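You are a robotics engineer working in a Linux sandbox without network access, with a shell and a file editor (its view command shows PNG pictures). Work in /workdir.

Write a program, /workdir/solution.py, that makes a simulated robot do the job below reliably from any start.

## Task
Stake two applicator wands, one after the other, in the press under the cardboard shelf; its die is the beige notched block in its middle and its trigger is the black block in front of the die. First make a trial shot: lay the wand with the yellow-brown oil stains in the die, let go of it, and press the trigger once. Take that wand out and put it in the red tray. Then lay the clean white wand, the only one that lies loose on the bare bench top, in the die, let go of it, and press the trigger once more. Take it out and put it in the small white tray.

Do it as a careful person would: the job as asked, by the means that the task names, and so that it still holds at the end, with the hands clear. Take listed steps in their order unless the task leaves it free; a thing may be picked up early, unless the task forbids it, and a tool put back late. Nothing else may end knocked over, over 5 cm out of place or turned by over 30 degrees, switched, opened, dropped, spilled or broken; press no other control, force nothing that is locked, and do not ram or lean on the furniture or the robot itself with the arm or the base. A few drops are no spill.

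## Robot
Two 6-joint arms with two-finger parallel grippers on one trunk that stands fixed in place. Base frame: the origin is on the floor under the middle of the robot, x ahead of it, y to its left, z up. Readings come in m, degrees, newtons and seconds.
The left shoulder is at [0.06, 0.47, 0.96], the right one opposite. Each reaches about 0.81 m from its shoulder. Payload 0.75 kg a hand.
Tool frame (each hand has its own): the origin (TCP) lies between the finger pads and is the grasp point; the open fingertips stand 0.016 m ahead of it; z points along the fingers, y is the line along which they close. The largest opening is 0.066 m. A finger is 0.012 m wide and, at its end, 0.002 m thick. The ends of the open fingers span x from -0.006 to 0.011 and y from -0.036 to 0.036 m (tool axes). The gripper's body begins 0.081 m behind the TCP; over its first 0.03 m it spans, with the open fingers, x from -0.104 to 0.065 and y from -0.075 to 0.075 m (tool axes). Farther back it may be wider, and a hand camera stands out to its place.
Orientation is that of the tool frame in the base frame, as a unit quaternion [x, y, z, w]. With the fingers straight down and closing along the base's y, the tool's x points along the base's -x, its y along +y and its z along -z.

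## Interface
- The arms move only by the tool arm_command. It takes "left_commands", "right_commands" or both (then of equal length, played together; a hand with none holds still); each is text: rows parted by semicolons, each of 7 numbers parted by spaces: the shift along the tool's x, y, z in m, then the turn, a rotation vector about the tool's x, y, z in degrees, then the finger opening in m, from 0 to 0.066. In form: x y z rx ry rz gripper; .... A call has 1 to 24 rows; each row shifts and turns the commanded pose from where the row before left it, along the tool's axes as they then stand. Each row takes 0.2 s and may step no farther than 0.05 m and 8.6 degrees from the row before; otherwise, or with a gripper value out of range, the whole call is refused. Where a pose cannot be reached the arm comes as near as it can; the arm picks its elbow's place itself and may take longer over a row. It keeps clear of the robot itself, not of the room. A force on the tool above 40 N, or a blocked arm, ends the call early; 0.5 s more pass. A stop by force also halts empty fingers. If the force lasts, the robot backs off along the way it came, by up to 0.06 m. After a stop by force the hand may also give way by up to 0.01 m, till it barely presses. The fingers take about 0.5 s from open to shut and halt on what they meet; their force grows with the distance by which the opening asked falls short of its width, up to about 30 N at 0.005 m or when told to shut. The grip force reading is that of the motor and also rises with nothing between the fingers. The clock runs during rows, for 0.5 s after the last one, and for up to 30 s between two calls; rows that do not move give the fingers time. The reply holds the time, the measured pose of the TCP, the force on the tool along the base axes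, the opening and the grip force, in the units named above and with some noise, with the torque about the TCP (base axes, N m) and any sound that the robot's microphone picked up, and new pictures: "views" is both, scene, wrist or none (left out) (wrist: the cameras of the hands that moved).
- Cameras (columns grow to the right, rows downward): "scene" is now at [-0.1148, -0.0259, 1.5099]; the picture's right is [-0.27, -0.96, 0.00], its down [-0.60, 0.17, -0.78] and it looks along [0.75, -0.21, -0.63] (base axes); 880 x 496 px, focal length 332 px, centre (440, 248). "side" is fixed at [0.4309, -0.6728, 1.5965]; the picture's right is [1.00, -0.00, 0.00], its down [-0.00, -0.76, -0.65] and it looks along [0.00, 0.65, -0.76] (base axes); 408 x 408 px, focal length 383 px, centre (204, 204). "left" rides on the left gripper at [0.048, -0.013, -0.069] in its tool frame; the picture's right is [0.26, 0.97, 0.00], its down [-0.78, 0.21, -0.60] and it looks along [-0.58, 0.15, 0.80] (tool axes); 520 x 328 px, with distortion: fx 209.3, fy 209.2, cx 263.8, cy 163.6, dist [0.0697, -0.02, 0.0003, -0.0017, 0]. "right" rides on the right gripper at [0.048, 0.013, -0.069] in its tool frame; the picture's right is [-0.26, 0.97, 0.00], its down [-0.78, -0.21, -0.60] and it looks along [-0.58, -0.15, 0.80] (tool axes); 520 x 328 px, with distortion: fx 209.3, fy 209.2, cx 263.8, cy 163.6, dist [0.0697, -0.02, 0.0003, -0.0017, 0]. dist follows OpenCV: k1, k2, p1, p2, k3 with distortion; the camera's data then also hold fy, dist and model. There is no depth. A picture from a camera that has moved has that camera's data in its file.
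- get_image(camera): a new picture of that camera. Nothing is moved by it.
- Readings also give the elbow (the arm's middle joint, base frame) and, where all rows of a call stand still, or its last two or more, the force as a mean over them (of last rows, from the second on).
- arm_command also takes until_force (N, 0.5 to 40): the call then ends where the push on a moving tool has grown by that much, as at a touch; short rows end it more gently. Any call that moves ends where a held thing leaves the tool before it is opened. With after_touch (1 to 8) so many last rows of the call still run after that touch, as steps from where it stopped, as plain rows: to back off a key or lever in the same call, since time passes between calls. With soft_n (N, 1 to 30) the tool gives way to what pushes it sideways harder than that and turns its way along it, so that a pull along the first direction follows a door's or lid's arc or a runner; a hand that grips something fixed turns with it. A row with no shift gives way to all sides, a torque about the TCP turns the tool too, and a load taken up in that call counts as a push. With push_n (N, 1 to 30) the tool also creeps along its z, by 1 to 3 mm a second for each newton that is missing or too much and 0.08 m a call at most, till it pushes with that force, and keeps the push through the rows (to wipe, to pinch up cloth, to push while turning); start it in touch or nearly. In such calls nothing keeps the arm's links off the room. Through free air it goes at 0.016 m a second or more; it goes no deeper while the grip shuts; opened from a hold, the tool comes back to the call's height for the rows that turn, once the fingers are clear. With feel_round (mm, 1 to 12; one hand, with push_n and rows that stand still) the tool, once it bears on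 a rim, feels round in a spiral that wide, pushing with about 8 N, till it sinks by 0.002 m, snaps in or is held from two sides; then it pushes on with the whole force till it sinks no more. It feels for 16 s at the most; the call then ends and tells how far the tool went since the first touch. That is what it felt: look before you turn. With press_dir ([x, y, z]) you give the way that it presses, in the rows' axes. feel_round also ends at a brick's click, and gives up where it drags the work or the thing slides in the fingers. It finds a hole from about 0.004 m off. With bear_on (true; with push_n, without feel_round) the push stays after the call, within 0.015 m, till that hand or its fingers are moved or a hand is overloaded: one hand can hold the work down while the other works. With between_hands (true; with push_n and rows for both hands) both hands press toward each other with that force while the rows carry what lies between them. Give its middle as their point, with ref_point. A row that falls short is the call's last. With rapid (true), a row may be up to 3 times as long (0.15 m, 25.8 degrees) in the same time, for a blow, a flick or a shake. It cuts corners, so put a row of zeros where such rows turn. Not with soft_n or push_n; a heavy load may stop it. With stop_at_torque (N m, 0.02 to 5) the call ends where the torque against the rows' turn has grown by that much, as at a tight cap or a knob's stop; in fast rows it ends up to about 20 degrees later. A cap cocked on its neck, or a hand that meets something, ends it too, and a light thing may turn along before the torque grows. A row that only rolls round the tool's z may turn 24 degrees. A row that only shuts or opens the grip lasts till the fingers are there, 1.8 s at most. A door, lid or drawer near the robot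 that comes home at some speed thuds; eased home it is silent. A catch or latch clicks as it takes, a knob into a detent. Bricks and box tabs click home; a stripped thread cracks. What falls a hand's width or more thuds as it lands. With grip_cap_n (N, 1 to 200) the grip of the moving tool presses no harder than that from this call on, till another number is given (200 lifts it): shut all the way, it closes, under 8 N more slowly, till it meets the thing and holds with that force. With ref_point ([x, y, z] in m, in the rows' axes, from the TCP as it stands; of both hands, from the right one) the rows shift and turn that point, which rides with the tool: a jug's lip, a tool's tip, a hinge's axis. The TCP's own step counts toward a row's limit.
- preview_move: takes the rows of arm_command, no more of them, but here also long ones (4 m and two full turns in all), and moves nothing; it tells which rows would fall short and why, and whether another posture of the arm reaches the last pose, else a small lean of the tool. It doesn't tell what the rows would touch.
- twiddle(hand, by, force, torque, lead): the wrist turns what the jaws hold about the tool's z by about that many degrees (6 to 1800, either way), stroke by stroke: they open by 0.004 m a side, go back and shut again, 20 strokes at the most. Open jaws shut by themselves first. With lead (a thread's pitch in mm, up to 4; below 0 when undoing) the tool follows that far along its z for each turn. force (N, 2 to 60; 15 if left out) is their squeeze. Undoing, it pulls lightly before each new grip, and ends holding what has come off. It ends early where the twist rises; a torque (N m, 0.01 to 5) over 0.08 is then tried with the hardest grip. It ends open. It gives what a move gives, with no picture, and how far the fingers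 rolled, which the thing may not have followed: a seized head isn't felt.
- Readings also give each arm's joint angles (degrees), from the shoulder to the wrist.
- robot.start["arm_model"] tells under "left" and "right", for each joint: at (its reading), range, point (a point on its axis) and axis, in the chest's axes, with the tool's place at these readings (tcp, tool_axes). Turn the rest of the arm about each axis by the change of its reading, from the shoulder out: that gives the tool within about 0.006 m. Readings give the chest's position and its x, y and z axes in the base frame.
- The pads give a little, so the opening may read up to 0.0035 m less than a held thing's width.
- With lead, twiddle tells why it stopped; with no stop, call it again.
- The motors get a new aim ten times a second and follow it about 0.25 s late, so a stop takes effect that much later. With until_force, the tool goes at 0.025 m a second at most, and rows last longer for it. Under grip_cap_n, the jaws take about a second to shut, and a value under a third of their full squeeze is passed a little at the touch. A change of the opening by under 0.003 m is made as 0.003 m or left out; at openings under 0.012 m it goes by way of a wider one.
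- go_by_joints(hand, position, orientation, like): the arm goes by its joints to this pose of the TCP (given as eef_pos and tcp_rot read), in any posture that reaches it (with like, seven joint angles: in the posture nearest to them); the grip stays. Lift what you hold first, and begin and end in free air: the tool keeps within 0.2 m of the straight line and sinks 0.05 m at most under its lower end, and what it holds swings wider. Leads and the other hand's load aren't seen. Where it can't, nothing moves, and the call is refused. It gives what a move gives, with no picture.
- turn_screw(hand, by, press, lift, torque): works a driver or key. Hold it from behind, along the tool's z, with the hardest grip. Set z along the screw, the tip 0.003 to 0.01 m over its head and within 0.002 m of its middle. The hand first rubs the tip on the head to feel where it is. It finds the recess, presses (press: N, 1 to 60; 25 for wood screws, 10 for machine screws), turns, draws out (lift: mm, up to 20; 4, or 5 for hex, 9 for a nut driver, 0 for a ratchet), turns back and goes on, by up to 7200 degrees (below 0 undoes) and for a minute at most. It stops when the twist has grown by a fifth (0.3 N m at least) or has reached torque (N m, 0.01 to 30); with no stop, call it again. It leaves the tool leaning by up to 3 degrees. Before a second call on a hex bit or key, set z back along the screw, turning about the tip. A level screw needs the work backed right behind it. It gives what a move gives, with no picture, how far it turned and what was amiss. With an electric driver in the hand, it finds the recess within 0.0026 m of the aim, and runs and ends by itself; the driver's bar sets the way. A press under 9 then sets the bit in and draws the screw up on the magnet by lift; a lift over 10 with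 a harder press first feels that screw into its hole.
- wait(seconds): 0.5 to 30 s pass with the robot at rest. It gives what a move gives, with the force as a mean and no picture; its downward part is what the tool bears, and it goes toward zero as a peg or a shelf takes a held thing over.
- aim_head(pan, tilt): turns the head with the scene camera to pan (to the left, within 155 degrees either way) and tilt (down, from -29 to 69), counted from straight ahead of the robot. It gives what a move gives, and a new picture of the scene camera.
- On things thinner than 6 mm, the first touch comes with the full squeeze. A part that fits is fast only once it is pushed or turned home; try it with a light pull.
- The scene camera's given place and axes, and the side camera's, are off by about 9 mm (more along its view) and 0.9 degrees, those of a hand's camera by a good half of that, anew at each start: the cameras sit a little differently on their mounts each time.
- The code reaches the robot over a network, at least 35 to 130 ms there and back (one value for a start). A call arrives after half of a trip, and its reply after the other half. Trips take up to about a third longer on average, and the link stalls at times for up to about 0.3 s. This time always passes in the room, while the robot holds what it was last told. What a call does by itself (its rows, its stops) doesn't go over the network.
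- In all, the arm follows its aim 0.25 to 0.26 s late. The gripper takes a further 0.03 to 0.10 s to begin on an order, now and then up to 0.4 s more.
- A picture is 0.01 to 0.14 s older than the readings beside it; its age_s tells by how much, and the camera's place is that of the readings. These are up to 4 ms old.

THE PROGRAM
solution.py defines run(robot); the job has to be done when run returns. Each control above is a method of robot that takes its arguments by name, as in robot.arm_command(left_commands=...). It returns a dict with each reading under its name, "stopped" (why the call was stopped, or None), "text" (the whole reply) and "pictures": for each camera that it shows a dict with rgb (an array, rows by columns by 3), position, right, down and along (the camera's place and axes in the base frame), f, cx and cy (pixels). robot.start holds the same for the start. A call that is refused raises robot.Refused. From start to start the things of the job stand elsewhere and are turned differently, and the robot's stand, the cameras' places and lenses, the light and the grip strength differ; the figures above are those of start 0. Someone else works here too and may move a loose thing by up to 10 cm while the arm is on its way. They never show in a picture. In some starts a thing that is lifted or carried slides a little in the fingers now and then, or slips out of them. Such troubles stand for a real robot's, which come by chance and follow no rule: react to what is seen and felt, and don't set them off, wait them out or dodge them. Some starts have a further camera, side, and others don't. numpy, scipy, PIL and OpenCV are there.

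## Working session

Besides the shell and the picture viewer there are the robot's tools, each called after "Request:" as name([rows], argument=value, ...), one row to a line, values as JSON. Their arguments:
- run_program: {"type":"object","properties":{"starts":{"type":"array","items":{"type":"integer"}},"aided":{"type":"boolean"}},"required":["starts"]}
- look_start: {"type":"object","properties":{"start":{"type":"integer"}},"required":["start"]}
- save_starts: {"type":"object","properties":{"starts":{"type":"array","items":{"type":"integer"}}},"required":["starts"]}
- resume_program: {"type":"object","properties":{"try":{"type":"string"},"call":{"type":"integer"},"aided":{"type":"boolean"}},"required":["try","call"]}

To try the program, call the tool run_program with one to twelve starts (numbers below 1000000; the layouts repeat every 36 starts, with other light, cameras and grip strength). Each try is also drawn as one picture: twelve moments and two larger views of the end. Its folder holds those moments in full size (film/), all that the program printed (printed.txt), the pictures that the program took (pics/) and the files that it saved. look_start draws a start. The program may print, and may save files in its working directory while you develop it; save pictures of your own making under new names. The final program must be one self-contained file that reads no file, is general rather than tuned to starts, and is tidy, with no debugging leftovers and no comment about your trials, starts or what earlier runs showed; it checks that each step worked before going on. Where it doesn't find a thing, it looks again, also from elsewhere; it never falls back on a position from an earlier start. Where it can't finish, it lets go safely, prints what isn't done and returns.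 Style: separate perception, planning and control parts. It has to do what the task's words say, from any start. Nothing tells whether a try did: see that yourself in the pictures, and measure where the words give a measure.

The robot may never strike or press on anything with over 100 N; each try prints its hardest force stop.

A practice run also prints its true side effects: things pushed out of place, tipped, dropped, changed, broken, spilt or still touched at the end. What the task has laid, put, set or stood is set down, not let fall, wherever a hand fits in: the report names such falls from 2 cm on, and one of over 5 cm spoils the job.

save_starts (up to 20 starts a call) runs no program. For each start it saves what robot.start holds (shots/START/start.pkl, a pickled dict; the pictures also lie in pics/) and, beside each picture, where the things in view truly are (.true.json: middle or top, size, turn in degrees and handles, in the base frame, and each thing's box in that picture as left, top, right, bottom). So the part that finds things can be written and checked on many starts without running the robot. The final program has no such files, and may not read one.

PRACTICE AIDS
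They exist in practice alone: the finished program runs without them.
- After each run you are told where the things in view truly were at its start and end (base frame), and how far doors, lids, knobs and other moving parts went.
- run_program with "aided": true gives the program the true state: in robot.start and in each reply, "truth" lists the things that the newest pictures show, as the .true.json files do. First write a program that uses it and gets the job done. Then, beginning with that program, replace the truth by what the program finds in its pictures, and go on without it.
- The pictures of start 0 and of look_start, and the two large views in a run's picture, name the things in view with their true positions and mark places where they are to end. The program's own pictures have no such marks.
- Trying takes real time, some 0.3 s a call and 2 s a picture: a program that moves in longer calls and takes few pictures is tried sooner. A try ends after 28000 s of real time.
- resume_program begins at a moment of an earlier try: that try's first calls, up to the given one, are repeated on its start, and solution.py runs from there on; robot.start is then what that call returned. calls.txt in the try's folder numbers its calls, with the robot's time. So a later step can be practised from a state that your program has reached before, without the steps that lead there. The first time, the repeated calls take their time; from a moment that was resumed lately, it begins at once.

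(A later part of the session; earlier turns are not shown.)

View /workdir/tmp/z.png

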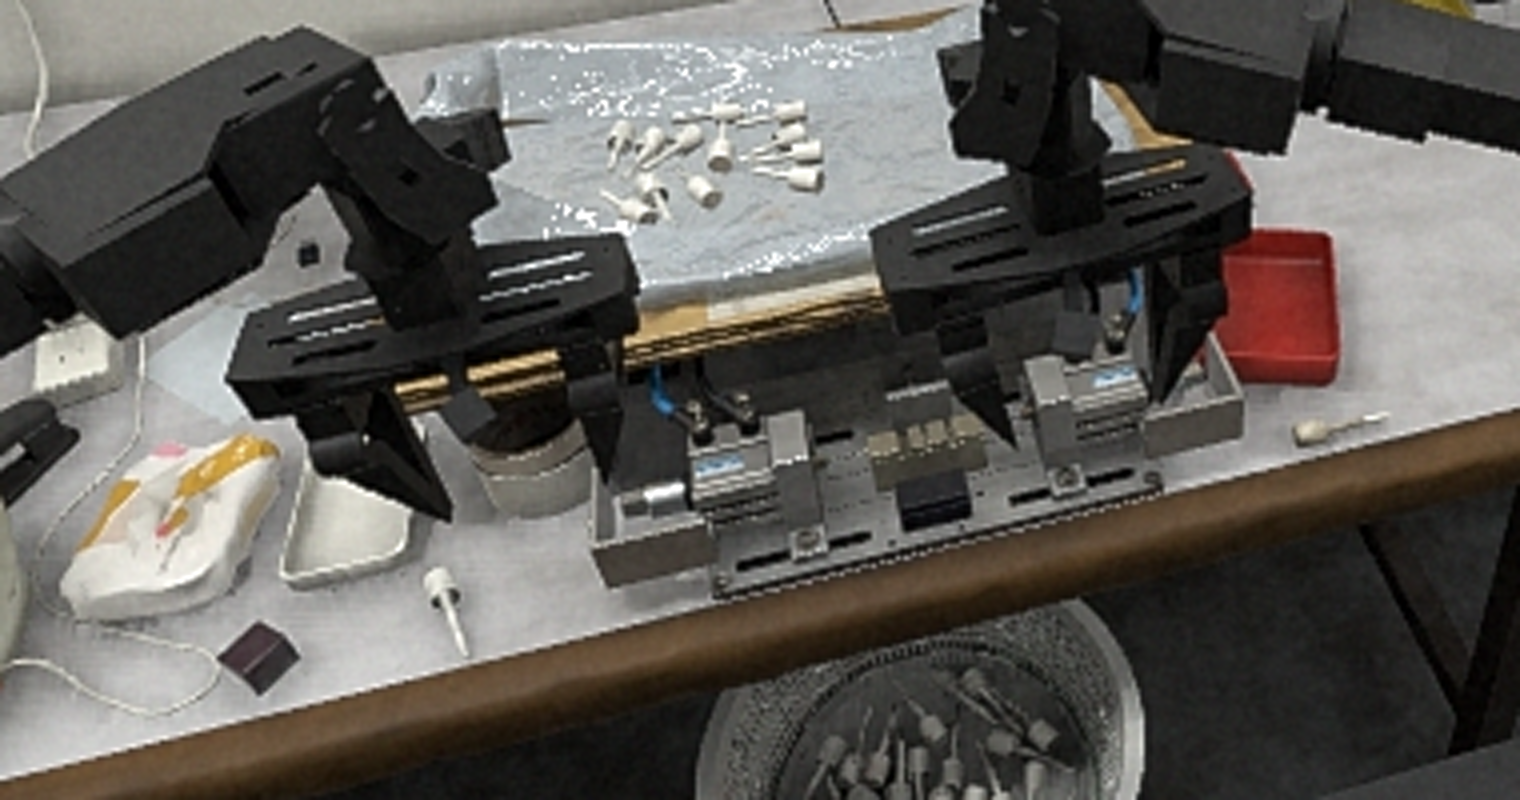

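```bash
cd /workdir; python3 - <<'E'
import cv2, numpy as np
ims=[cv2.imread(f'shots/{s}/pics/000_scene.png') for s in [2,4,11,14,22,33]]
cv2.imwrite('tmp/m.png',np.vstack([np.hstack(ims[i:i+2]) for i in (0,2,4)]))
ims=[cv2.resize(cv2.imread(f'shots/{s}/pics/000_side.png')[80:408,150:408],None,fx=2.4,fy=2.4,interpolation=cv2.INTER_CUBIC) for s in [0,4,14]]
cv2.imwrite('tmp/m2.png',np.hstack(ims))
E
grep -h -o '{"name": "middle press air lever[^}]*}' shots/*/pics/*.true.json;grep -h -o '{"name": "cardboard sheet[^}]*}' shots/*/pics/*.true.json; grep -h -o '{"name": "plastic bag[^}]*}' shots/*/pics/*.true.json
```

```text
{"name": "middle press air lever", "centre": [0.736, -0.368, 0.794], "handles": [[0.721, -0.368, 0.794]], "moves": "turns", "axis": [0.0, 0.0, 1.0], "pivot": [0.761, -0.368, 0.75], "now": 0.0, "shut_open": [90.0, 0.0]}
{"name": "middle press air lever", "centre": [0.736, -0.368, 0.794], "handles": [[0.721, -0.368, 0.794]], "moves": "turns", "axis": [0.0, 0.0, 1.0], "pivot": [0.761, -0.368, 0.75], "now": 0.0, "shut_open": [90.0, 0.0], "box": [241, 230, 257, 251]}
{"name": "middle press air lever", "centre": [0.736, -0.368, 0.794], "handles": [[0.721, -0.368, 0.794]], "moves": "turns", "axis": [0.0, 0.0, 1.0], "pivot": [0.761, -0.368, 0.75], "now": 0.0, "shut_open": [90.0, 0.0]}
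{"name": "middle press air lever", "centre": [0.736, -0.368, 0.794], "handles": [[0.721, -0.368, 0.794]], "moves": "turns", "axis": [0.0, 0.0, 1.0], "pivot": [0.761, -0.368, 0.75], "now": 0.0, "shut_open": [90.0, 0.0]}
{"name": "cardboard sheet", "centre": [0.737, -0.012, 0.892], "size": [0.592, 0.356, 0.007], "yaw": -90.0, "tilt": 0, "foot_top_z": [0.889, 0.896], "box": [-9, 218, 313, 313]}
{"name": "cardboard sheet", "centre": [0.737, -0.01, 0.885], "size": [0.596, 0.358, 0.007], "yaw": -91.0, "tilt": 0, "foot_top_z": [0.882, 0.889], "box": [145, 214, 314, 251]}
{"name": "cardboard sheet", "centre": [0.737, -0.008, 0.878], "size": [0.6, 0.36, 0.007], "yaw": -90.0, "tilt": 0, "foot_top_z": [0.875, 0.882], "box": [148, 210, 315, 235]}
{"name": "cardboard sheet", "centre": [0.737, -0.012, 0.892], "size": [0.592, 0.356, 0.007], "yaw": -90.0, "tilt": 0, "foot_top_z": [0.889, 0.896], "box": [245, 194, 533, 333]}
{"name": "cardboard sheet", "centre": [0.737, -0.01, 0.885], "size": [0.596, 0.358, 0.007], "yaw": -91.0, "tilt": 0, "foot_top_z": [0.882, 0.889], "box": [247, 189, 388, 219]}
{"name": "cardboard sheet", "centre": [0.737, -0.008, 0.878], "size": [0.6, 0.36, 0.007], "yaw": -90.0, "tilt": 0, "foot_top_z": [0.875, 0.882], "box": [246, 185, 385, 220]}
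{"name": "cardboard sheet", "centre": [0.737, -0.012, 0.892], "size": [0.592, 0.356, 0.007], "yaw": -90.0, "tilt": 0, "foot_top_z": [0.889, 0.896], "box": [252, 94, 491, 195]}
{"name": "cardboard sheet", "centre": [0.737, -0.01, 0.885], "size": [0.596, 0.358, 0.007], "yaw": -91.0, "tilt": 0, "foot_top_z": [0.882, 0.889], "box": [251, 165, 490, 189]}
{"name": "cardboard sheet", "centre": [0.737, -0.008, 0.878], "size": [0.6, 0.36, 0.007], "yaw": -90.0, "tilt": 0, "foot_top_z": [0.875, 0.882], "box": [356, 166, 491, 192]}
{"name": "cardboard sheet", "centre": [0.737, -0.012, 0.892], "size": [0.592, 0.356, 0.007], "yaw": -90.0, "tilt": 0, "foot_top_z": [0.889, 0.896], "box": [0, 99, 229, 281]}
{"name": "cardboard sheet", "centre": [0.737, -0.01, 0.885], "size": [0.596, 0.358, 0.007], "yaw": -91.0, "tilt": 0, "foot_top_z": [0.882, 0.889], "box": [0, 128, 230, 285]}
{"name": "cardboard sheet", "centre": [0.737, -0.008, 0.878], "size": [0.6, 0.36, 0.007], "yaw": -90.0, "tilt": 0, "foot_top_z": [0.875, 0.882], "box": [0, 145, 219, 289]}
{"name": "plastic bag", "centre": [0.731, 0.011, 0.912], "corners": [[0.855, -0.246, 0.919], [0.859, 0.268, 0.904], [0.611, 0.268, 0.909], [0.61, -0.249, 0.9]], "top_z": 1.01, "box": [-9, 228, 299, 335]}
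{"name": "plastic bag", "centre": [0.731, 0.011, 0.912], "corners": [[0.855, -0.246, 0.919], [0.859, 0.268, 0.904], [0.611, 0.268, 0.909], [0.61, -0.249, 0.9]], "top_z": 1.01, "box": [296, 221, 533, 333]}
{"name": "plastic bag", "centre": [0.731, 0.011, 0.912], "corners": [[0.855, -0.246, 0.919], [0.859, 0.268, 0.904], [0.611, 0.268, 0.909], [0.61, -0.249, 0.9]], "top_z": 1.01, "box": [254, 88, 459, 181]}
{"name": "plastic bag", "centre": [0.731, 0.011, 0.912], "corners": [[0.855, -0.246, 0.919], [0.859, 0.268, 0.904], [0.611, 0.268, 0.909], [0.61, -0.249, 0.9]], "top_z": 1.01, "box": [0, 93, 205, 258]}
{"name": "plastic bag", "centre": [0.731, 0.061, 0.912], "corners": [[0.855, -0.196, 0.919], [0.859, 0.318, 0.904], [0.611, 0.318, 0.909], [0.61, -0.199, 0.9]], "top_z": 1.01, "box": [-9, 232, 346, 335]}
{"name": "plastic bag", "centre": [0.731, 0.061, 0.912], "corners": [[0.855, -0.196, 0.919], [0.859, 0.318, 0.904], [0.611, 0.318, 0.909], [0.61, -0.199, 0.9]], "top_z": 1.01, "box": [272, 202, 533, 333]}
{"name": "plastic bag", "centre": [0.731, 0.061, 0.912], "corners": [[0.855, -0.196, 0.919], [0.859, 0.318, 0.904], [0.611, 0.318, 0.909], [0.61, -0.199, 0.9]], "top_z": 1.01, "box": [341, 184, 538, 262]}
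{"name": "plastic bag", "centre": [0.731, 0.061, 0.912], "corners": [[0.855, -0.196, 0.919], [0.859, 0.318, 0.904], [0.611, 0.318, 0.909], [0.61, -0.199, 0.9]], "top_z": 1.01, "box": [0, 151, 211, 399]}
{"name": "plastic bag", "centre": [0.731, 0.011, 0.912], "corners": [[0.855, -0.246, 0.919], [0.859, 0.268, 0.904], [0.611, 0.268, 0.909], [0.61, -0.249, 0.9]], "top_z": 1.01, "box": [-8, 207, 321, 335]}
{"name": "plastic bag", "centre": [0.731, 0.011, 0.912], "corners": [[0.855, -0.246, 0.919], [0.859, 0.268, 0.904], [0.611, 0.268, 0.909], [0.61, -0.249, 0.9]], "top_z": 1.01, "box": [280, 189, 533, 327]}
{"name": "plastic bag", "centre": [0.731, 0.011, 0.912], "corners": [[0.855, -0.246, 0.919], [0.859, 0.268, 0.904], [0.611, 0.268, 0.909], [0.61, -0.249, 0.9]], "top_z": 1.01, "box": [363, 222, 523, 285]}
{"name": "plastic bag", "centre": [0.731, 0.011, 0.912], "corners": [[0.855, -0.246, 0.919], [0.859, 0.268, 0.904], [0.611, 0.268, 0.909], [0.61, -0.249, 0.9]], "top_z": 1.01, "box": [95, 259, 318, 406]}
{"name": "plastic bag", "centre": [0.731, 0.011, 0.912], "corners": [[0.855, -0.246, 0.919], [0.859, 0.268, 0.904], [0.611, 0.268, 0.909], [0.61, -0.249, 0.9]], "top_z": 1.01, "box": [-3, 248, 315, 335]}
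{"name": "plastic bag", "centre": [0.731, 0.011, 0.912], "corners": [[0.855, -0.246, 0.919], [0.859, 0.268, 0.904], [0.611, 0.268, 0.909], [0.61, -0.249, 0.9]], "top_z": 1.01, "box": [237, 213, 533, 333]}
{"name": "plastic bag", "centre": [0.731, 0.011, 0.912], "corners": [[0.855, -0.246, 0.919], [0.859, 0.268, 0.904], [0.611, 0.268, 0.909], [0.61, -0.249, 0.9]], "top_z": 1.01, "box": [234, 184, 447, 283]}
{"name": "plastic bag", "centre": [0.731, 0.011, 0.912], "corners": [[0.855, -0.246, 0.919], [0.859, 0.268, 0.904], [0.611, 0.268, 0.909], [0.61, -0.249, 0.9]], "top_z": 1.01, "box": [0, 109, 202, 261]}
```

View /workdir/tmp/m.png

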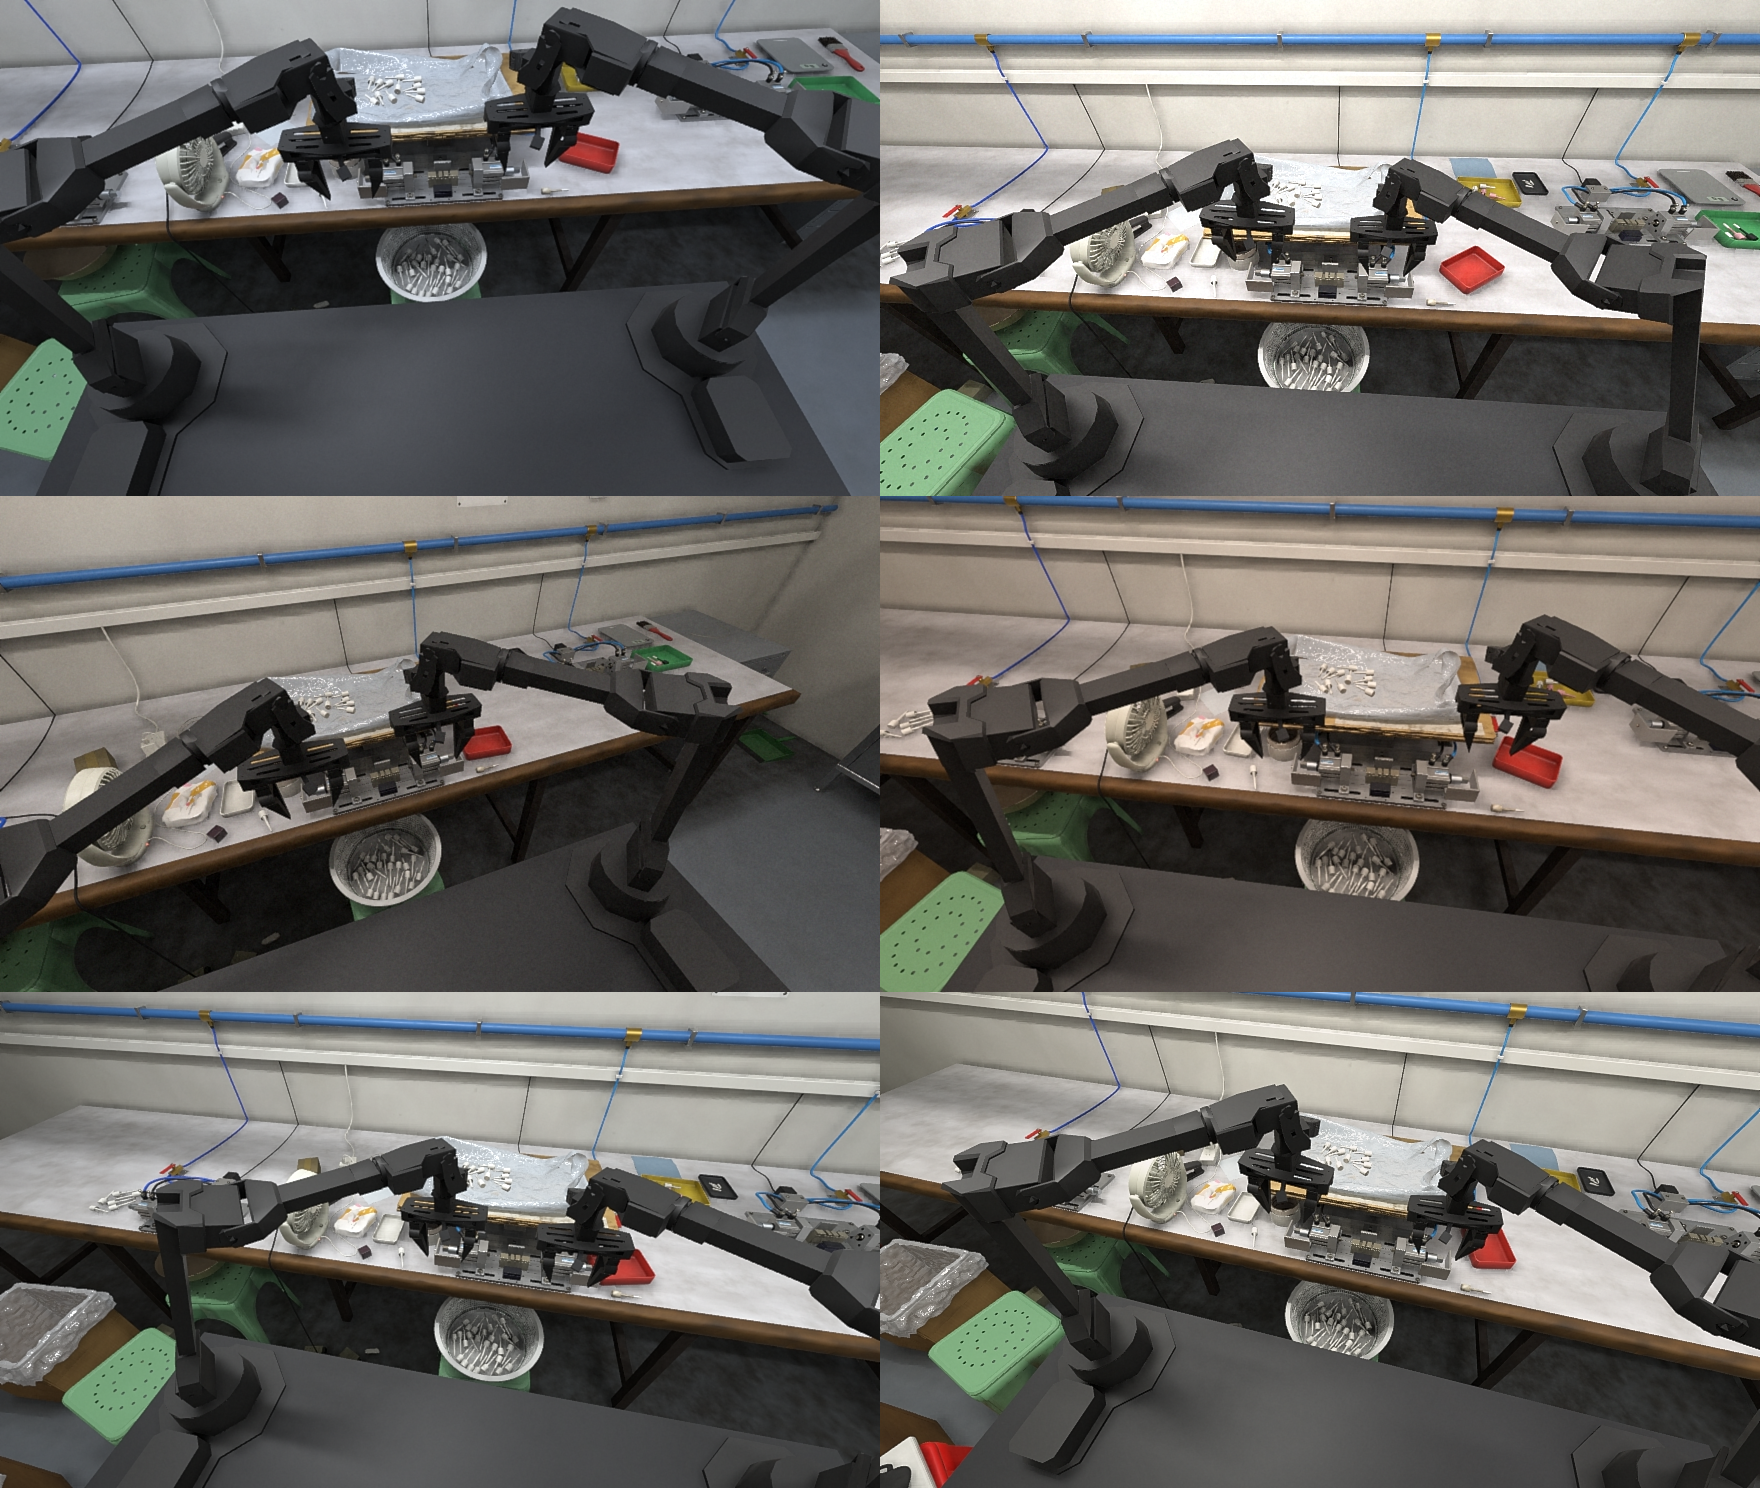

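View /workdir/tmp/m2.png

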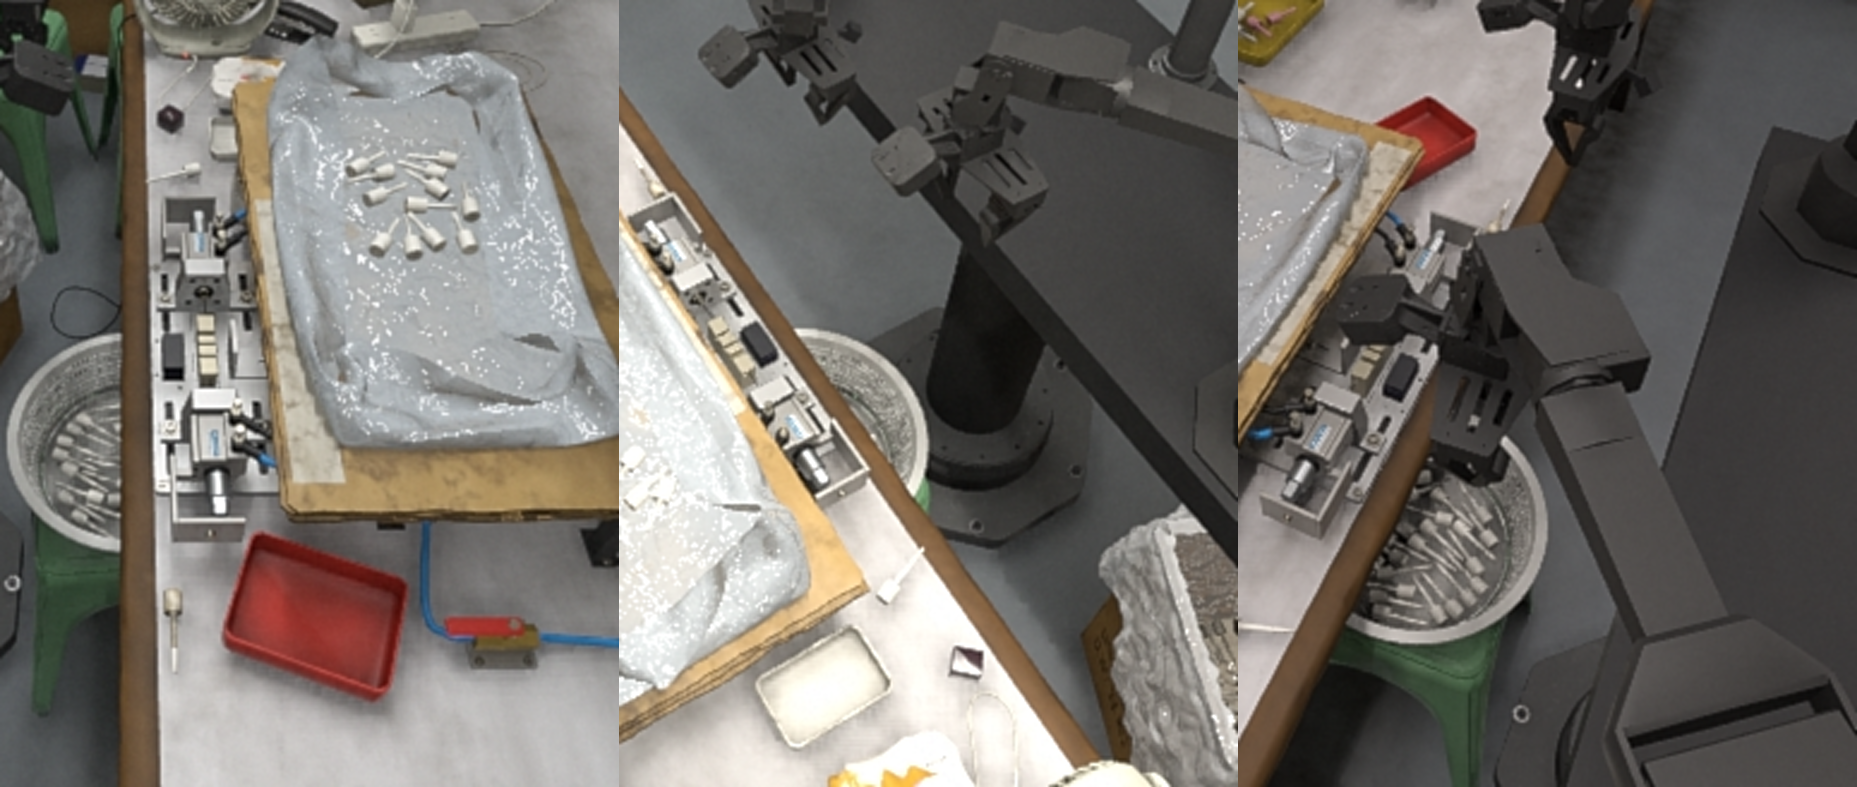

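Request:
look_start(start=4)

```text
time: 0.0
left_eef_pos: [0.3111, 0.1699, 1.0707]
left_tcp_rot: [0.0, 1.0, 0.004, -0.003]
left_contact_force: [1.0, -1.0, -0.6]
left_wrist_torque: [-0.01, -0.01, 0.02]
left_opening: 0.066
left_grip_force: 0.1
left_joint angles: [50.0, 6.7, 0.0, 79.6, 0.0, 94.4, 50.0]
left_elbow: [0.121, 0.398, 1.2508]
right_eef_pos: [0.3459, -0.0741, 1.017]
right_tcp_rot: [-0.001, 1.0, -0.006, -0.004]
right_contact_force: [0.5, 0.2, 0.4]
right_wrist_torque: [-0.01, -0.01, 0.02]
right_opening: 0.066
right_grip_force: 0.0
right_joint angles: [54.1, 27.7, 0.0, 58.7, 0.0, 94.5, 54.0]
right_elbow: [0.1721, -0.314, 1.1981]
chest position: [-0.0001, 0.0, 0.9602]
chest axes: [[1.0, 0.0, 0.0], [0.0, 1.0, 0.0], [0.0, 0.0, 1.0]]
head pan, tilt: [4.0, 43.4]
pictures: runs/003_start4/pics/000_scene.png, runs/003_start4/pics/000_right.png, runs/003_start4/pics/000_left.png, runs/003_start4/pics/000_side.png
```

```bash
cd /workdir; ls -R runs; python3 - <<'E'
import cv2, numpy as np
a=cv2.imread('runs/003_start4/pics/000_side.png'); b=cv2.imread('start0/pics/000_side.png')
cv2.imwrite('tmp/m.png',np.hstack([cv2.resize(x,None,fx=2.3,fy=2.3,interpolation=cv2.INTER_CUBIC) for x in (a,b)]))
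E
```

```text
runs:
003_start4

runs/003_start4:
pics

runs/003_start4/pics:
000_left.json
000_left.png
000_right.json
000_right.png
000_scene.json
000_scene.png
000_side.json
000_side.png
```

View /workdir/tmp/m.png

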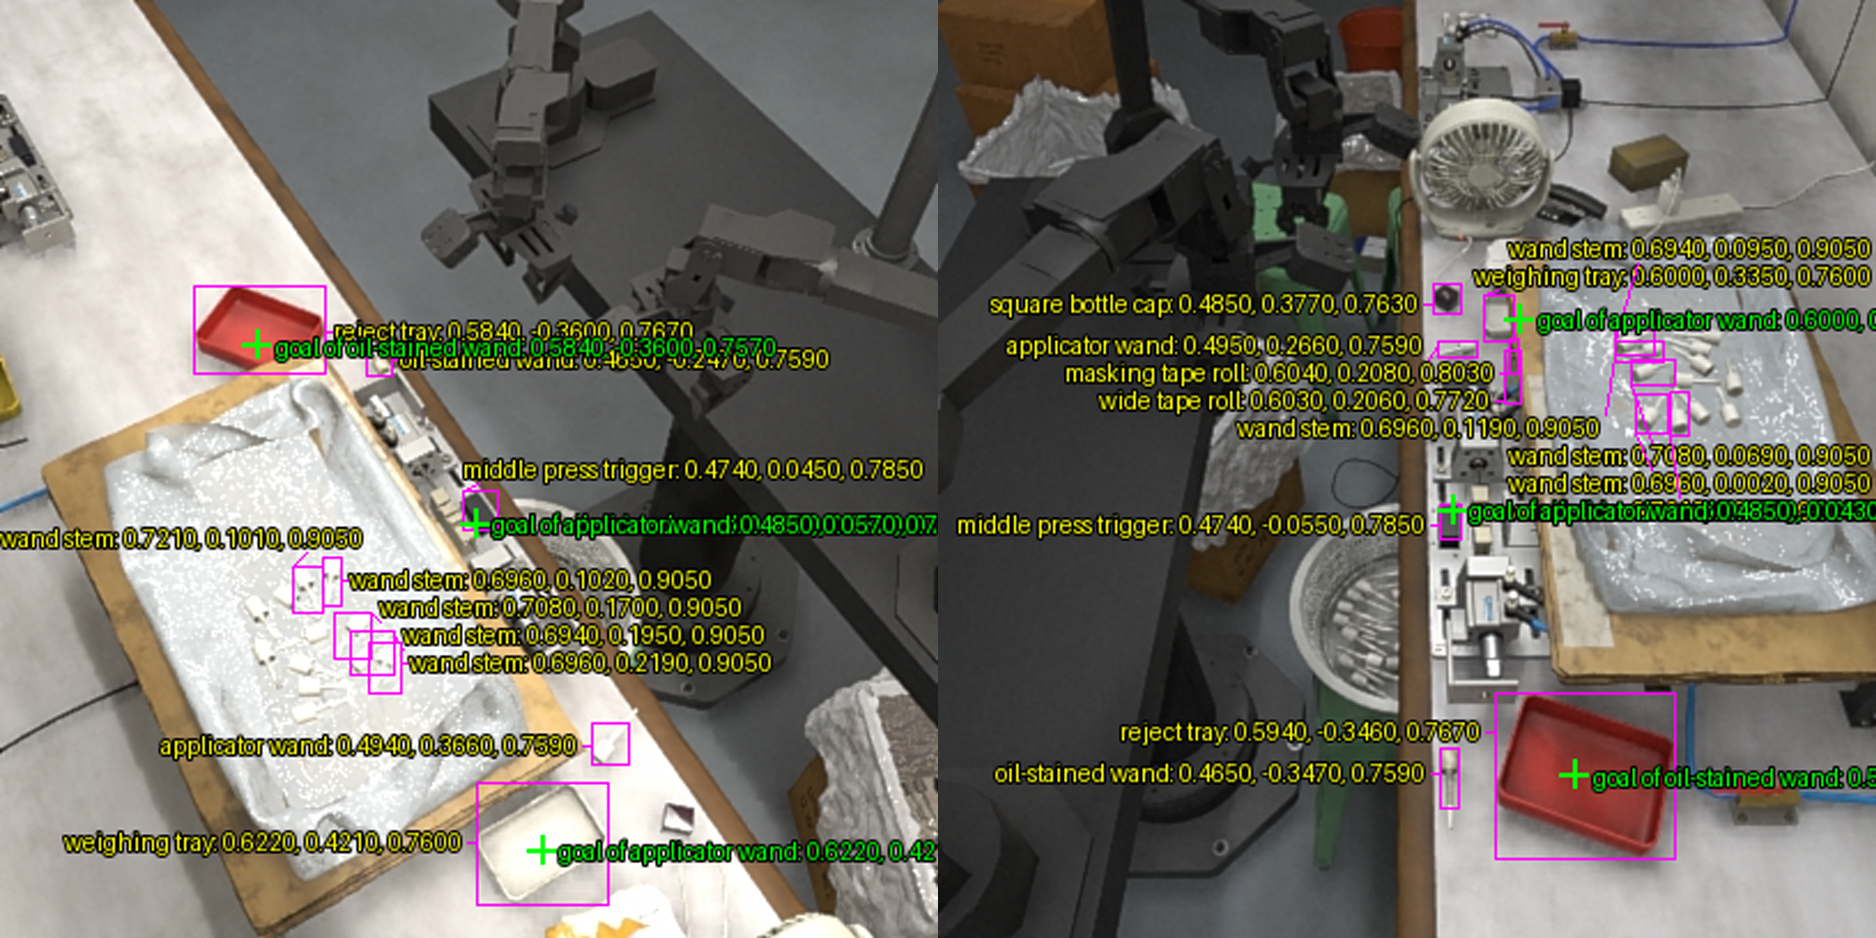

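```bash
cd /workdir; cat > lib0.py <<'E'
import numpy as np, cv2, pickle
from scipy.spatial.transform import Rotation as Rot
np.set_printoptions(precision=4, suppress=True, linewidth=160)

def tool_rot(yaw=0., pitch=0., roll=0.):
    """fingers down, leaning forward by pitch, turned about vertical by yaw"""
    R0=np.diag([-1.,1.,-1.])
    return Rot.from_euler('z',yaw,degrees=True).as_matrix()@Rot.from_euler('y',-pitch,degrees=True).as_matrix()@R0@Rot.from_euler('z',roll,degrees=True).as_matrix()

class Arm:
    def __init__(s,robot,side):
        s.robot=robot; s.side=side; s.last=robot.start; s.grip=float(robot.start[side+'_opening'])
        s.grip=min(0.066,max(0,s.grip))
        s.cp,s.cR=s.pose()
    def pose(s):
        return np.array(s.last[s.side+'_eef_pos']),Rot.from_quat(s.last[s.side+'_tcp_rot']).as_matrix()
    def rows(s,p0,R0,p,R,step=0.04,turn=7.,grip=None):
        rv=Rot.from_matrix(R0.T@R).as_rotvec()
        n=int(max(1,np.ceil(np.linalg.norm(p-p0)/step),np.ceil(np.degrees(np.linalg.norm(rv))/turn)))
        out=[]
        for i in range(n):
            Ri=R0@Rot.from_rotvec(rv*i/n).as_matrix()
            out.append(list(Ri.T@(p-p0)/n)+list(np.degrees(rv/n))+[s.grip])
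        return out
    def send(s,rows,**kw):
        for i in range(0,len(rows),24):
            txt='; '.join(' '.join('%.5f'%v for v in r) for r in rows[i:i+24])
            k=dict(kw)
            if i+24<len(rows): k.pop('views',None)
            s.last=s.robot.arm_command(**{s.side+'_commands':txt},**k)
            if s.last['stopped']: print('STOP',s.last['stopped']); break
        return s.last
    def go(s,p,R=None,grip=None,step=0.04,frm='cmd',hold=0,**kw):
        if grip is not None: s.grip=grip
        p=np.array(p,float)
        p0,R0=(s.cp,s.cR) if frm=='cmd' else s.pose()
        if R is None: R=s.cR
        r=s.send(s.rows(p0,R0,p,R,step)+[[0]*6+[s.grip]]*hold,**kw)
        s.cp,s.cR=p,R
        q,Q=s.pose()
        print(s.side,'t=%.1f'%r['time'],'goal',p,'err',(q-p)*1000,'rot',np.degrees(Rot.from_matrix(Q@R.T).as_rotvec()),'F',r[s.side+'_contact_force'],'op',r[s.side+'_opening'],'J',r[s.side+'_joint angles'])
        return r
E
cat > body.py <<'E'
def run(robot):
    r=Arm(robot,'right'); l=Arm(robot,'left')
    for i in range(3):
        r.go(r.cp)
    print(r.last['text'])
    l.go([0.30,0.35,1.05])
    x=r.go([0.36,-0.055,0.95],tool_rot(0,25),views='both')
    print(x['text']); print(x.keys()); print(x.get('truth'))
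    for i in range(2):
        r.go(r.cp)
    r.go([0.43,-0.055,0.87],tool_rot(0,30),views='wrist')
    r.go([0.46,-0.055,0.84],tool_rot(0,30),views='wrist')
    r.go([0.48,-0.055,0.83],tool_rot(0,35),views='wrist')
    r.go([0.48,-0.055,0.83],tool_rot(0,55),views='wrist')
    r.go([0.48,-0.055,0.83],tool_rot(0,55),grip=0.0,hold=4,views='wrist')
    r.go([0.45,-0.08,0.85],tool_rot(30,40),grip=0.066,views='wrist')
    r.go([0.43,-0.2,0.90],tool_rot(30,30),views='wrist')
    r.go([0.465,-0.347,0.84],tool_rot(90,10),views='wrist')
    r.go([0.465,-0.347,0.80],tool_rot(90,10),views='wrist')
    robot.aim_head(pan=0,tilt=50)
E
cat lib0.py body.py > solution.py
```

```text
(no output)
```

Request:
run_program(starts=[0], aided=true)

```text
start 0: the program ran to its end; ended at 21 s after 17 calls; force stops 0; side effects: none; picture: runs/004_start0/film.png
truly, at the start (base frame, m): oil-stained wand middle [0.465, -0.347, 0.759], turned 0.0 degrees; middle press die top [0.485, -0.043, 0.787], turned -90.0 degrees; middle press trigger middle [0.474, -0.055, 0.785], slid to -0.0 (shut 0.0, open 0.003); reject tray middle [0.594, -0.346, 0.767], turned 159.0 degrees; applicator wand middle [0.495, 0.266, 0.759], turned -71.0 degrees; weighing tray middle [0.6, 0.335, 0.76], turned 0.0 degrees; flocked tip middle [0.461, 0.255, 0.759], turned -71.0 degrees; staking pin middle [0.511, -0.122, 0.796], slid to -0.0 (shut 0.0, open 0.006); masking tape roll middle [0.604, 0.208, 0.803], turned -20.0 degrees; wand stem middle [0.696, 0.119, 0.905], turned 128.0 degrees; wide tape roll middle [0.603, 0.206, 0.772], turned -70.0 degrees; wand stem middle [0.708, 0.069, 0.905], turned 118.0 degrees; square bottle cap middle [0.485, 0.377, 0.763], turned -42.0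 degrees; wand stem middle [0.694, 0.095, 0.905], turned -72.0 degrees; wand stem middle [0.696, 0.002, 0.905], turned 146.0 degrees; wand stem middle [0.721, 0.001, 0.905], turned 178.0 degrees
truly, at the end (base frame, m): oil-stained wand middle [0.465, -0.347, 0.759], turned 0.0 degrees; middle press die top [0.485, -0.043, 0.787], turned -90.0 degrees; middle press trigger middle [0.474, -0.055, 0.785], slid to -0.0 (shut 0.0, open 0.003); reject tray middle [0.594, -0.346, 0.767], turned 159.0 degrees; applicator wand middle [0.495, 0.266, 0.759], turned -71.0 degrees; weighing tray middle [0.6, 0.335, 0.76], turned 0.0 degrees; flocked tip middle [0.465, -0.382, 0.759], turned 0.0 degrees; middle press air lever middle [0.736, -0.368, 0.794], turned to 0.0 degrees (shut 90.0, open 0.0); square bottle cap middle [0.485, 0.377, 0.763], turned -42.0 degrees; flocked tip middle [0.461, 0.255, 0.759], turned -71.0 degrees; fan head middle [0.542, 0.572, 0.878], turned to -0.0 degrees (shut 0.0, open 45.0); fan rotor middle [0.542, 0.578, 0.88], turned to 0.0 degrees (shut 0.0, open 360.0); finished wand middle [0.48, -0.098, 0.463], turned 121.0 degrees; wand stem middle [0.696, 0.002, 0.905], turned 146.0 degrees; masking tape roll middle [0.604, 0.208, 0.803], turned -20.0 degrees; finished wand middle [0.397, -0.085, 0.463], turned -111.0 degrees
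truly, parts that move: middle press trigger slides from 0 (shut) to 3 (open) mm: -0 at the start, -0 to -0 on the way, -0 at the end; staking pin slides from 0 (shut) to 6 (open) mm: -0 at the start, -0 to -0 on the way, -0 at the end; fan head turns from 0 (shut) to 45 (open) degrees: -0 at the start, -0 to -0 on the way, -0 at the end; fan rotor turns from 0 (shut) to 360 (open) degrees: 0 at the start, 0 to 0 on the way, 0 at the end; middle press air lever turns from 90 (shut) to 0 (open) degrees: 0 at the start, 0 to 0 on the way, 0 at the end
: [0.893, 0.916]}, {'name': 'wand stem', 'centre': [0.721, 0.001, 0.905], 'size': [0.018, 0.018, 0.054], 'yaw': 178.0, 'tilt': 90, 'foot_top_z': [0.893, 0.916]}, {'name': 'wand stem', 'centre': [0.696, 0.119, 0.905], 'size': [0.018, 0.018, 0.054], 'yaw': 128.0, 'tilt': 90, 'foot_top_z': [0.893, 0.916]}, {'name': 'fan head', 'centre': [0.542, 0.572, 0.878], 'handles': [[0.542, 0.551, 0.963]], 'moves': 'turns', 'axis': [1.0, 0.0, 0.0], 'pivot': [0.542, 0.572, 0.878], 'now': -0.0, 'shut_open': [0.0, 45.0]}, {'name': 'plastic bag', 'centre': [0.731, 0.011, 0.912], 'corners': [[0.855, -0.246, 0.919], [0.859, 0.268, 0.904], [0.611, 0.268, 0.909], [0.61, -0.249, 0.9]], 'top_z': 1.01}]
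right t=6.6 goal [ 0.36  -0.055  0.95 ] err [1.6 0.8 4.7] rot [ 0.2982 -0.07   -0.2861] F [-2.2, -6.0, 2.2] op 0.0659 J [62.4, 24.3, 0.0, 79.7, -24.2, 65.7, 70.7]
right t=7.4 goal [ 0.36  -0.055  0.95 ] err [1.6 0.9 4.6] rot [ 0.2982 -0.07   -0.2861] F [-2.8, -6.0, 2.4] op 0.0659 J [62.4, 24.4, 0.0, 79.7, -24.2, 65.6, 70.7]
right t=8.6 goal [ 0.43  -0.055  0.87 ] err [-0.7 -0.2  2.5] rot [-0.2806  0.3438  0.162 ] F [-9.7, -14.1, 1.0] op 0.0659 J [56.9, 35.4, 0.0, 78.9, -31.3, 53.0, 73.0]
right t=9.7 goal [ 0.46  -0.055  0.84 ] err [-1.2 -0.6  3. ] rot [-0.1107  0.3438 -0.0296] F [-10.6, -14.5, 3.1] op 0.0659 J [54.1, 41.0, 0.0, 74.7, -31.4, 50.4, 71.5]
right t=10.5 goal [ 0.48  -0.055  0.83 ] err [-2.8 -0.8  2.9] rot [0.     0.8114 0.    ] F [-11.3, -13.6, 3.8] op 0.0659 J [53.6, 43.2, 0.0, 74.5, -38.0, 47.2, 76.3]
right t=11.7 goal [ 0.48  -0.055  0.83 ] err [1.8 1.7 6.2] rot [ 0.9273  0.2301 -0.2924] F [2.6, 2.5, 3.6] op 0.0659 J [58.1, 44.1, 0.0, 83.4, -74.4, 45.8, 111.7]
right t=13.6 goal [ 0.48  -0.055  0.83 ] err [2.  1.4 6.1] rot [ 0.9272 -0.2823 -0.2923] F [1.2, 2.1, 4.0] op 0.0 J [58.2, 44.2, 0.0, 83.5, -75.2, 45.9, 112.4]
right t=15.2 goal [ 0.45 -0.08  0.85] err [ -1.4   0.8 -12.9] rot [-1.1171  0.6165  0.0153] F [8.5, 12.9, -7.3] op 0.0656 J [49.7, 30.6, 0.0, 99.9, -46.6, 17.7, 60.3]
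right t=16.6 goal [ 0.43 -0.2   0.9 ] err [-0.4  1.9 -7.9] rot [-0.2354  0.6548  0.232 ] F [9.6, 9.5, -4.5] op 0.0656 J [37.9, 11.6, 0.0, 114.3, -8.5, 25.3, 14.4]
right t=19.1 goal [ 0.465 -0.347  0.84 ] err [-3.2  5.4  0.9] rot [ 1.2034  0.0353 -0.4037] F [-13.6, -2.3, 1.3] op 0.0656 J [12.6, 22.5, 0.0, 103.8, 13.9, 52.1, -85.5]
right t=19.9 goal [ 0.465 -0.347  0.8  ] err [1.6 5.7 3.1] rot [ 0.873  -0.3087 -0.1897] F [2.9, -0.1, 4.9] op 0.0656 J [12.6, 27.5, 0.0, 104.2, 14.6, 46.6, -87.2]
```

```bash
cd /workdir; ls runs/004_start0 runs/004_start0/pics; cut -c1-420 runs/004_start0/printed.txt | head -60; cat runs/004_start0/calls.txt | cut -c1-200
cat > mont.py <<'E'
import sys,cv2,numpy as np
# usage: mont.py out scale cols files...
out,sc,cols=sys.argv[1],float(sys.argv[2]),int(sys.argv[3])
ims=[]
for f in sys.argv[4:]:
    im=cv2.imread(f); im=cv2.resize(im,None,fx=sc,fy=sc,interpolation=cv2.INTER_CUBIC)
    cv2.putText(im,'/'.join(f.split('/')[-3:]).replace('/pics',''),(3,14),0,0.5,(0,255,255),1); ims.append(im)
h=max(i.shape[0] for i in ims); w=max(i.shape[1] for i in ims)
ims=[cv2.copyMakeBorder(i,0,h-i.shape[0],0,w-i.shape[1],0) for i in ims]
while len(ims)%cols: ims.append(np.zeros_like(ims[0]))
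cv2.imwrite(out,np.vstack([np.hstack(ims[i:i+cols]) for i in range(0,len(ims),cols)]))
E
python3 mont.py tmp/m.png 1.8 2 $(ls runs/004_start0/pics/*right.png | sed -n 2,7p)
```

```text
runs/004_start0:
calls.txt
film
film.png
pics
printed.txt
solution.py

runs/004_start0/pics:
000_left.json
000_left.png
000_right.json
000_right.png
000_scene.json
000_scene.png
000_side.json
000_side.png
005_right.json
005_right.png
005_scene.json
005_scene.png
008_right.json
008_right.png
009_right.json
009_right.png
010_right.json
010_right.png
011_right.json
011_right.png
013_right.json
013_right.png
014_right.json
014_right.png
015_right.json
015_right.png
016_right.json
016_right.png
018_right.json
018_right.png
019_scene.json
019_scene.png
right t=0.8 goal [ 0.2676 -0.1128  1.0757] err [ 0.3 -0.1  0. ] rot [ 0.     -0.1146  0.0006] F [0.5, 0.1, -1.4] op 0.0659 J [59.9, 11.3, 0.0, 72.4, -0.1, 97.0, 59.8]
right t=1.6 goal [ 0.2676 -0.1128  1.0757] err [ 0.3 -0.1  0. ] rot [ 0.     -0.1146  0.0006] F [-0.8, -0.8, -0.9] op 0.0659 J [59.9, 11.3, 0.0, 72.4, -0.1, 97.0, 59.8]
right t=2.4 goal [ 0.2676 -0.1128  1.0757] err [ 0.2 -0.2  0. ] rot [ 0.     -0.1146  0.0006] F [0.0, -0.6, -0.6] op 0.0659 J [59.9, 11.3, 0.0, 72.4, -0.1, 97.0, 59.8]
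time: 2.4
left_eef_pos: [0.3286, 0.1327, 1.0463]
left_tcp_rot: [0.001, 1.0, 0.005, -0.003]
left_contact_force: [-1.2, 0.3, -1.2]
left_mean force: [-1.15, 2.14, -1.34]
left_wrist_torque: [-0.18, -0.02, -0.02]
left_opening: 0.0659
left_grip_force: 0.0
left_joint angles: [51.5, 14.7, 0.0, 73.1, -0.1, 92.8, 51.4]
left_elbow: [0.1432, 0.365, 1.2351]
right_eef_pos: [0.2678, -0.113, 1.0757]
right_tcp_rot: [0.0, 1.0, -0.005, -0.002]
right_contact_force: [0.0, -0.6, -0.6]
right_mean force: [0.34, -0.46, -0.67]
right_wrist_torque: [0.18, 0.01, 0.04]
right_opening: 0.0659
right_grip_force: 0.1
right_joint angles: [59.9, 11.3, 0.0, 72.4, -0.1, 97.0, 59.8]
right_elbow: [0.1189, -0.3689, 1.242]
right joints allow a turn about the tool's z of: [110.0, -230.0]
chest position: [0.0, -0.0, 0.9601]
chest axes: [[1.0, 0.0, 0.0], [0.0, 1.0, 0.0], [0.0, 0.0, 1.0]]
head pan, tilt: [-15.7, 38.9]
left t=4.2 goal [0.3  0.35 1.05] err [-0.3 -2.5 -1.8] rot [-0.2289  0.2294  0.0018] F [10.2, -7.1, 2.9] op 0.0659 J [27.1, -16.4, 0.0, 109.7, -0.1, 87.5, 26.9]
right t=5.8 goal [ 0.36  -0.055  0.95 ] err [1.  1.  7.1] rot [ 0.5469  0.0419 -0.3484] F [-0.6, -1.4, 3.4] op 0.0659 J [62.4, 24.1, 0.0, 79.7, -24.0, 65.7, 70.7]
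time: 5.8
left_eef_pos: [0.2992, 0.3493, 1.047]
left_tcp_rot: [0.0, 1.0, 0.004, -0.007]
left_contact_force: [10.5, -6.9, 3.9]
left_wrist_torque: [-0.06, -0.13, 0.04]
left_opening: 0.0659
left_grip_force: 0.0
left_joint angles: [26.8, -16.6, 0.0, 110.0, -0.1, 87.5, 26.8]
left_elbow: [0.0351, 0.4832, 1.2651]
right_eef_pos: [0.361, -0.054, 0.9571]
right_tcp_rot: [0.004, 0.976, 0.004, 0.216]
right_contact_force: [-0.6, -1.4, 3.4]
right_wrist_torque: [-0.21, 0.21, -0.1]
right_opening: 0.0659
right_grip_force: 0.1
right_joint angles: [62.4, 24.1, 0.0, 79.7, -24.0, 65.7, 70.7]
right_elbow: [0.1418, -0.313, 1.21]
right joints allow a turn about the tool's z of: [100.0, -240.0]
chest position: [0.0, -0.0, 0.9601]
chest axes: [[1.0, 0.0, 0.0], [0.0, 1.0, 0.0], [0.0, 0.0, 1.0]]
head pan, tilt: [-15.7, 38.9]
dict_keys(['stopped', 'text', 'time', 'left_eef_pos', 'left_tcp_rot', 'left_contact_force', 'left_wrist_torque', 'left_opening', 'left_grip_force', 'left_joint angles', 'left_elbow', 'right_eef_pos', 'right_tcp_rot', 'right_contact_force', 'right_wrist_torque', 'right_opening', 'right_grip_force', 'right_joint angles', 'right_elbow', "right joints allow a turn about the tool's z of", 'chest position', 'chest axes', '
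[{'name': 'oil-stained wand', 'centre': [0.465, -0.347, 0.759], 'size': [0.018, 0.018, 0.054], 'yaw': 0.0, 'tilt': 90, 'foot_top_z': [0.747, 0.77]}, {'name': 'middle press die', 'top': [0.485, -0.043, 0.787], 'size': [0.021, 0.058], 'yaw': -90.0}, {'name': 'middle press trigger', 'centre': [0.474, -0.055, 0.785], 'moves': 'slides', 'axis': [0.0, 0.0, -1.0], 'now': -0.0, 'shut_open': [0.0, 0.003]}, {'name': 'reject tr
right t=6.6 goal [ 0.36  -0.055  0.95 ] err [1.6 0.8 4.7] rot [ 0.2982 -0.07   -0.2861] F [-2.2, -6.0, 2.2] op 0.0659 J [62.4, 24.3, 0.0, 79.7, -24.2, 65.7, 70.7]
right t=7.4 goal [ 0.36  -0.055  0.95 ] err [1.6 0.9 4.6] rot [ 0.2982 -0.07   -0.2861] F [-2.8, -6.0, 2.4] op 0.0659 J [62.4, 24.4, 0.0, 79.7, -24.2, 65.6, 70.7]
right t=8.6 goal [ 0.43  -0.055  0.87 ] err [-0.7 -0.2  2.5] rot [-0.2806  0.3438  0.162 ] F [-9.7, -14.1, 1.0] op 0.0659 J [56.9, 35.4, 0.0, 78.9, -31.3, 53.0, 73.0]
right t=9.7 goal [ 0.46  -0.055  0.84 ] err [-1.2 -0.6  3. ] rot [-0.1107  0.3438 -0.0296] F [-10.6, -14.5, 3.1] op 0.0659 J [54.1, 41.0, 0.0, 74.7, -31.4, 50.4, 71.5]
right t=10.5 goal [ 0.48  -0.055  0.83 ] err [-2.8 -0.8  2.9] rot [0.     0.8114 0.    ] F [-11.3, -13.6, 3.8] op 0.0659 J [53.6, 43.2, 0.0, 74.5, -38.0, 47.2, 76.3]
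right t=11.7 goal [ 0.48  -0.055  0.83 ] err [1.8 1.7 6.2] rot [ 0.9273  0.2301 -0.2924] F [2.6, 2.5, 3.6] op 0.0659 J [58.1, 44.1, 0.0, 83.4, -74.4, 45.8, 111.7]
right t=13.6 goal [ 0.48  -0.055  0.83 ] err [2.  1.4 6.1] rot [ 0.9272 -0.2823 -0.2923] F [1.2, 2.1, 4.0] op 0.0 J [58.2, 44.2, 0.0, 83.5, -75.2, 45.9, 112.4]
right t=15.2 goal [ 0.45 -0.08  0.85] err [ -1.4   0.8 -12.9] rot [-1.1171  0.6165  0.0153] F [8.5, 12.9, -7.3] op 0.0656 J [49.7, 30.6, 0.0, 99.9, -46.6, 17.7, 60.3]
right t=16.6 goal [ 0.43 -0.2   0.9 ] err [-0.4  1.9 -7.9] rot [-0.2354  0.6548  0.232 ] F [9.6, 9.5, -4.5] op 0.0656 J [37.9, 11.6, 0.0, 114.3, -8.5, 25.3, 14.4]
1 0.8 s arm_command
2 1.6 s arm_command
3 2.4 s arm_command
4 4.2 s arm_command
5 5.8 s arm_command
6 6.6 s arm_command
7 7.4 s arm_command
8 8.6 s arm_command
9 9.7 s arm_command
10 10.5 s arm_command
11 11.7 s arm_command
12 13.6 s arm_command
13 15.2 s arm_command
14 16.6 s arm_command
15 19.1 s arm_command
16 19.9 s arm_command
17 21.2 s aim_head
```

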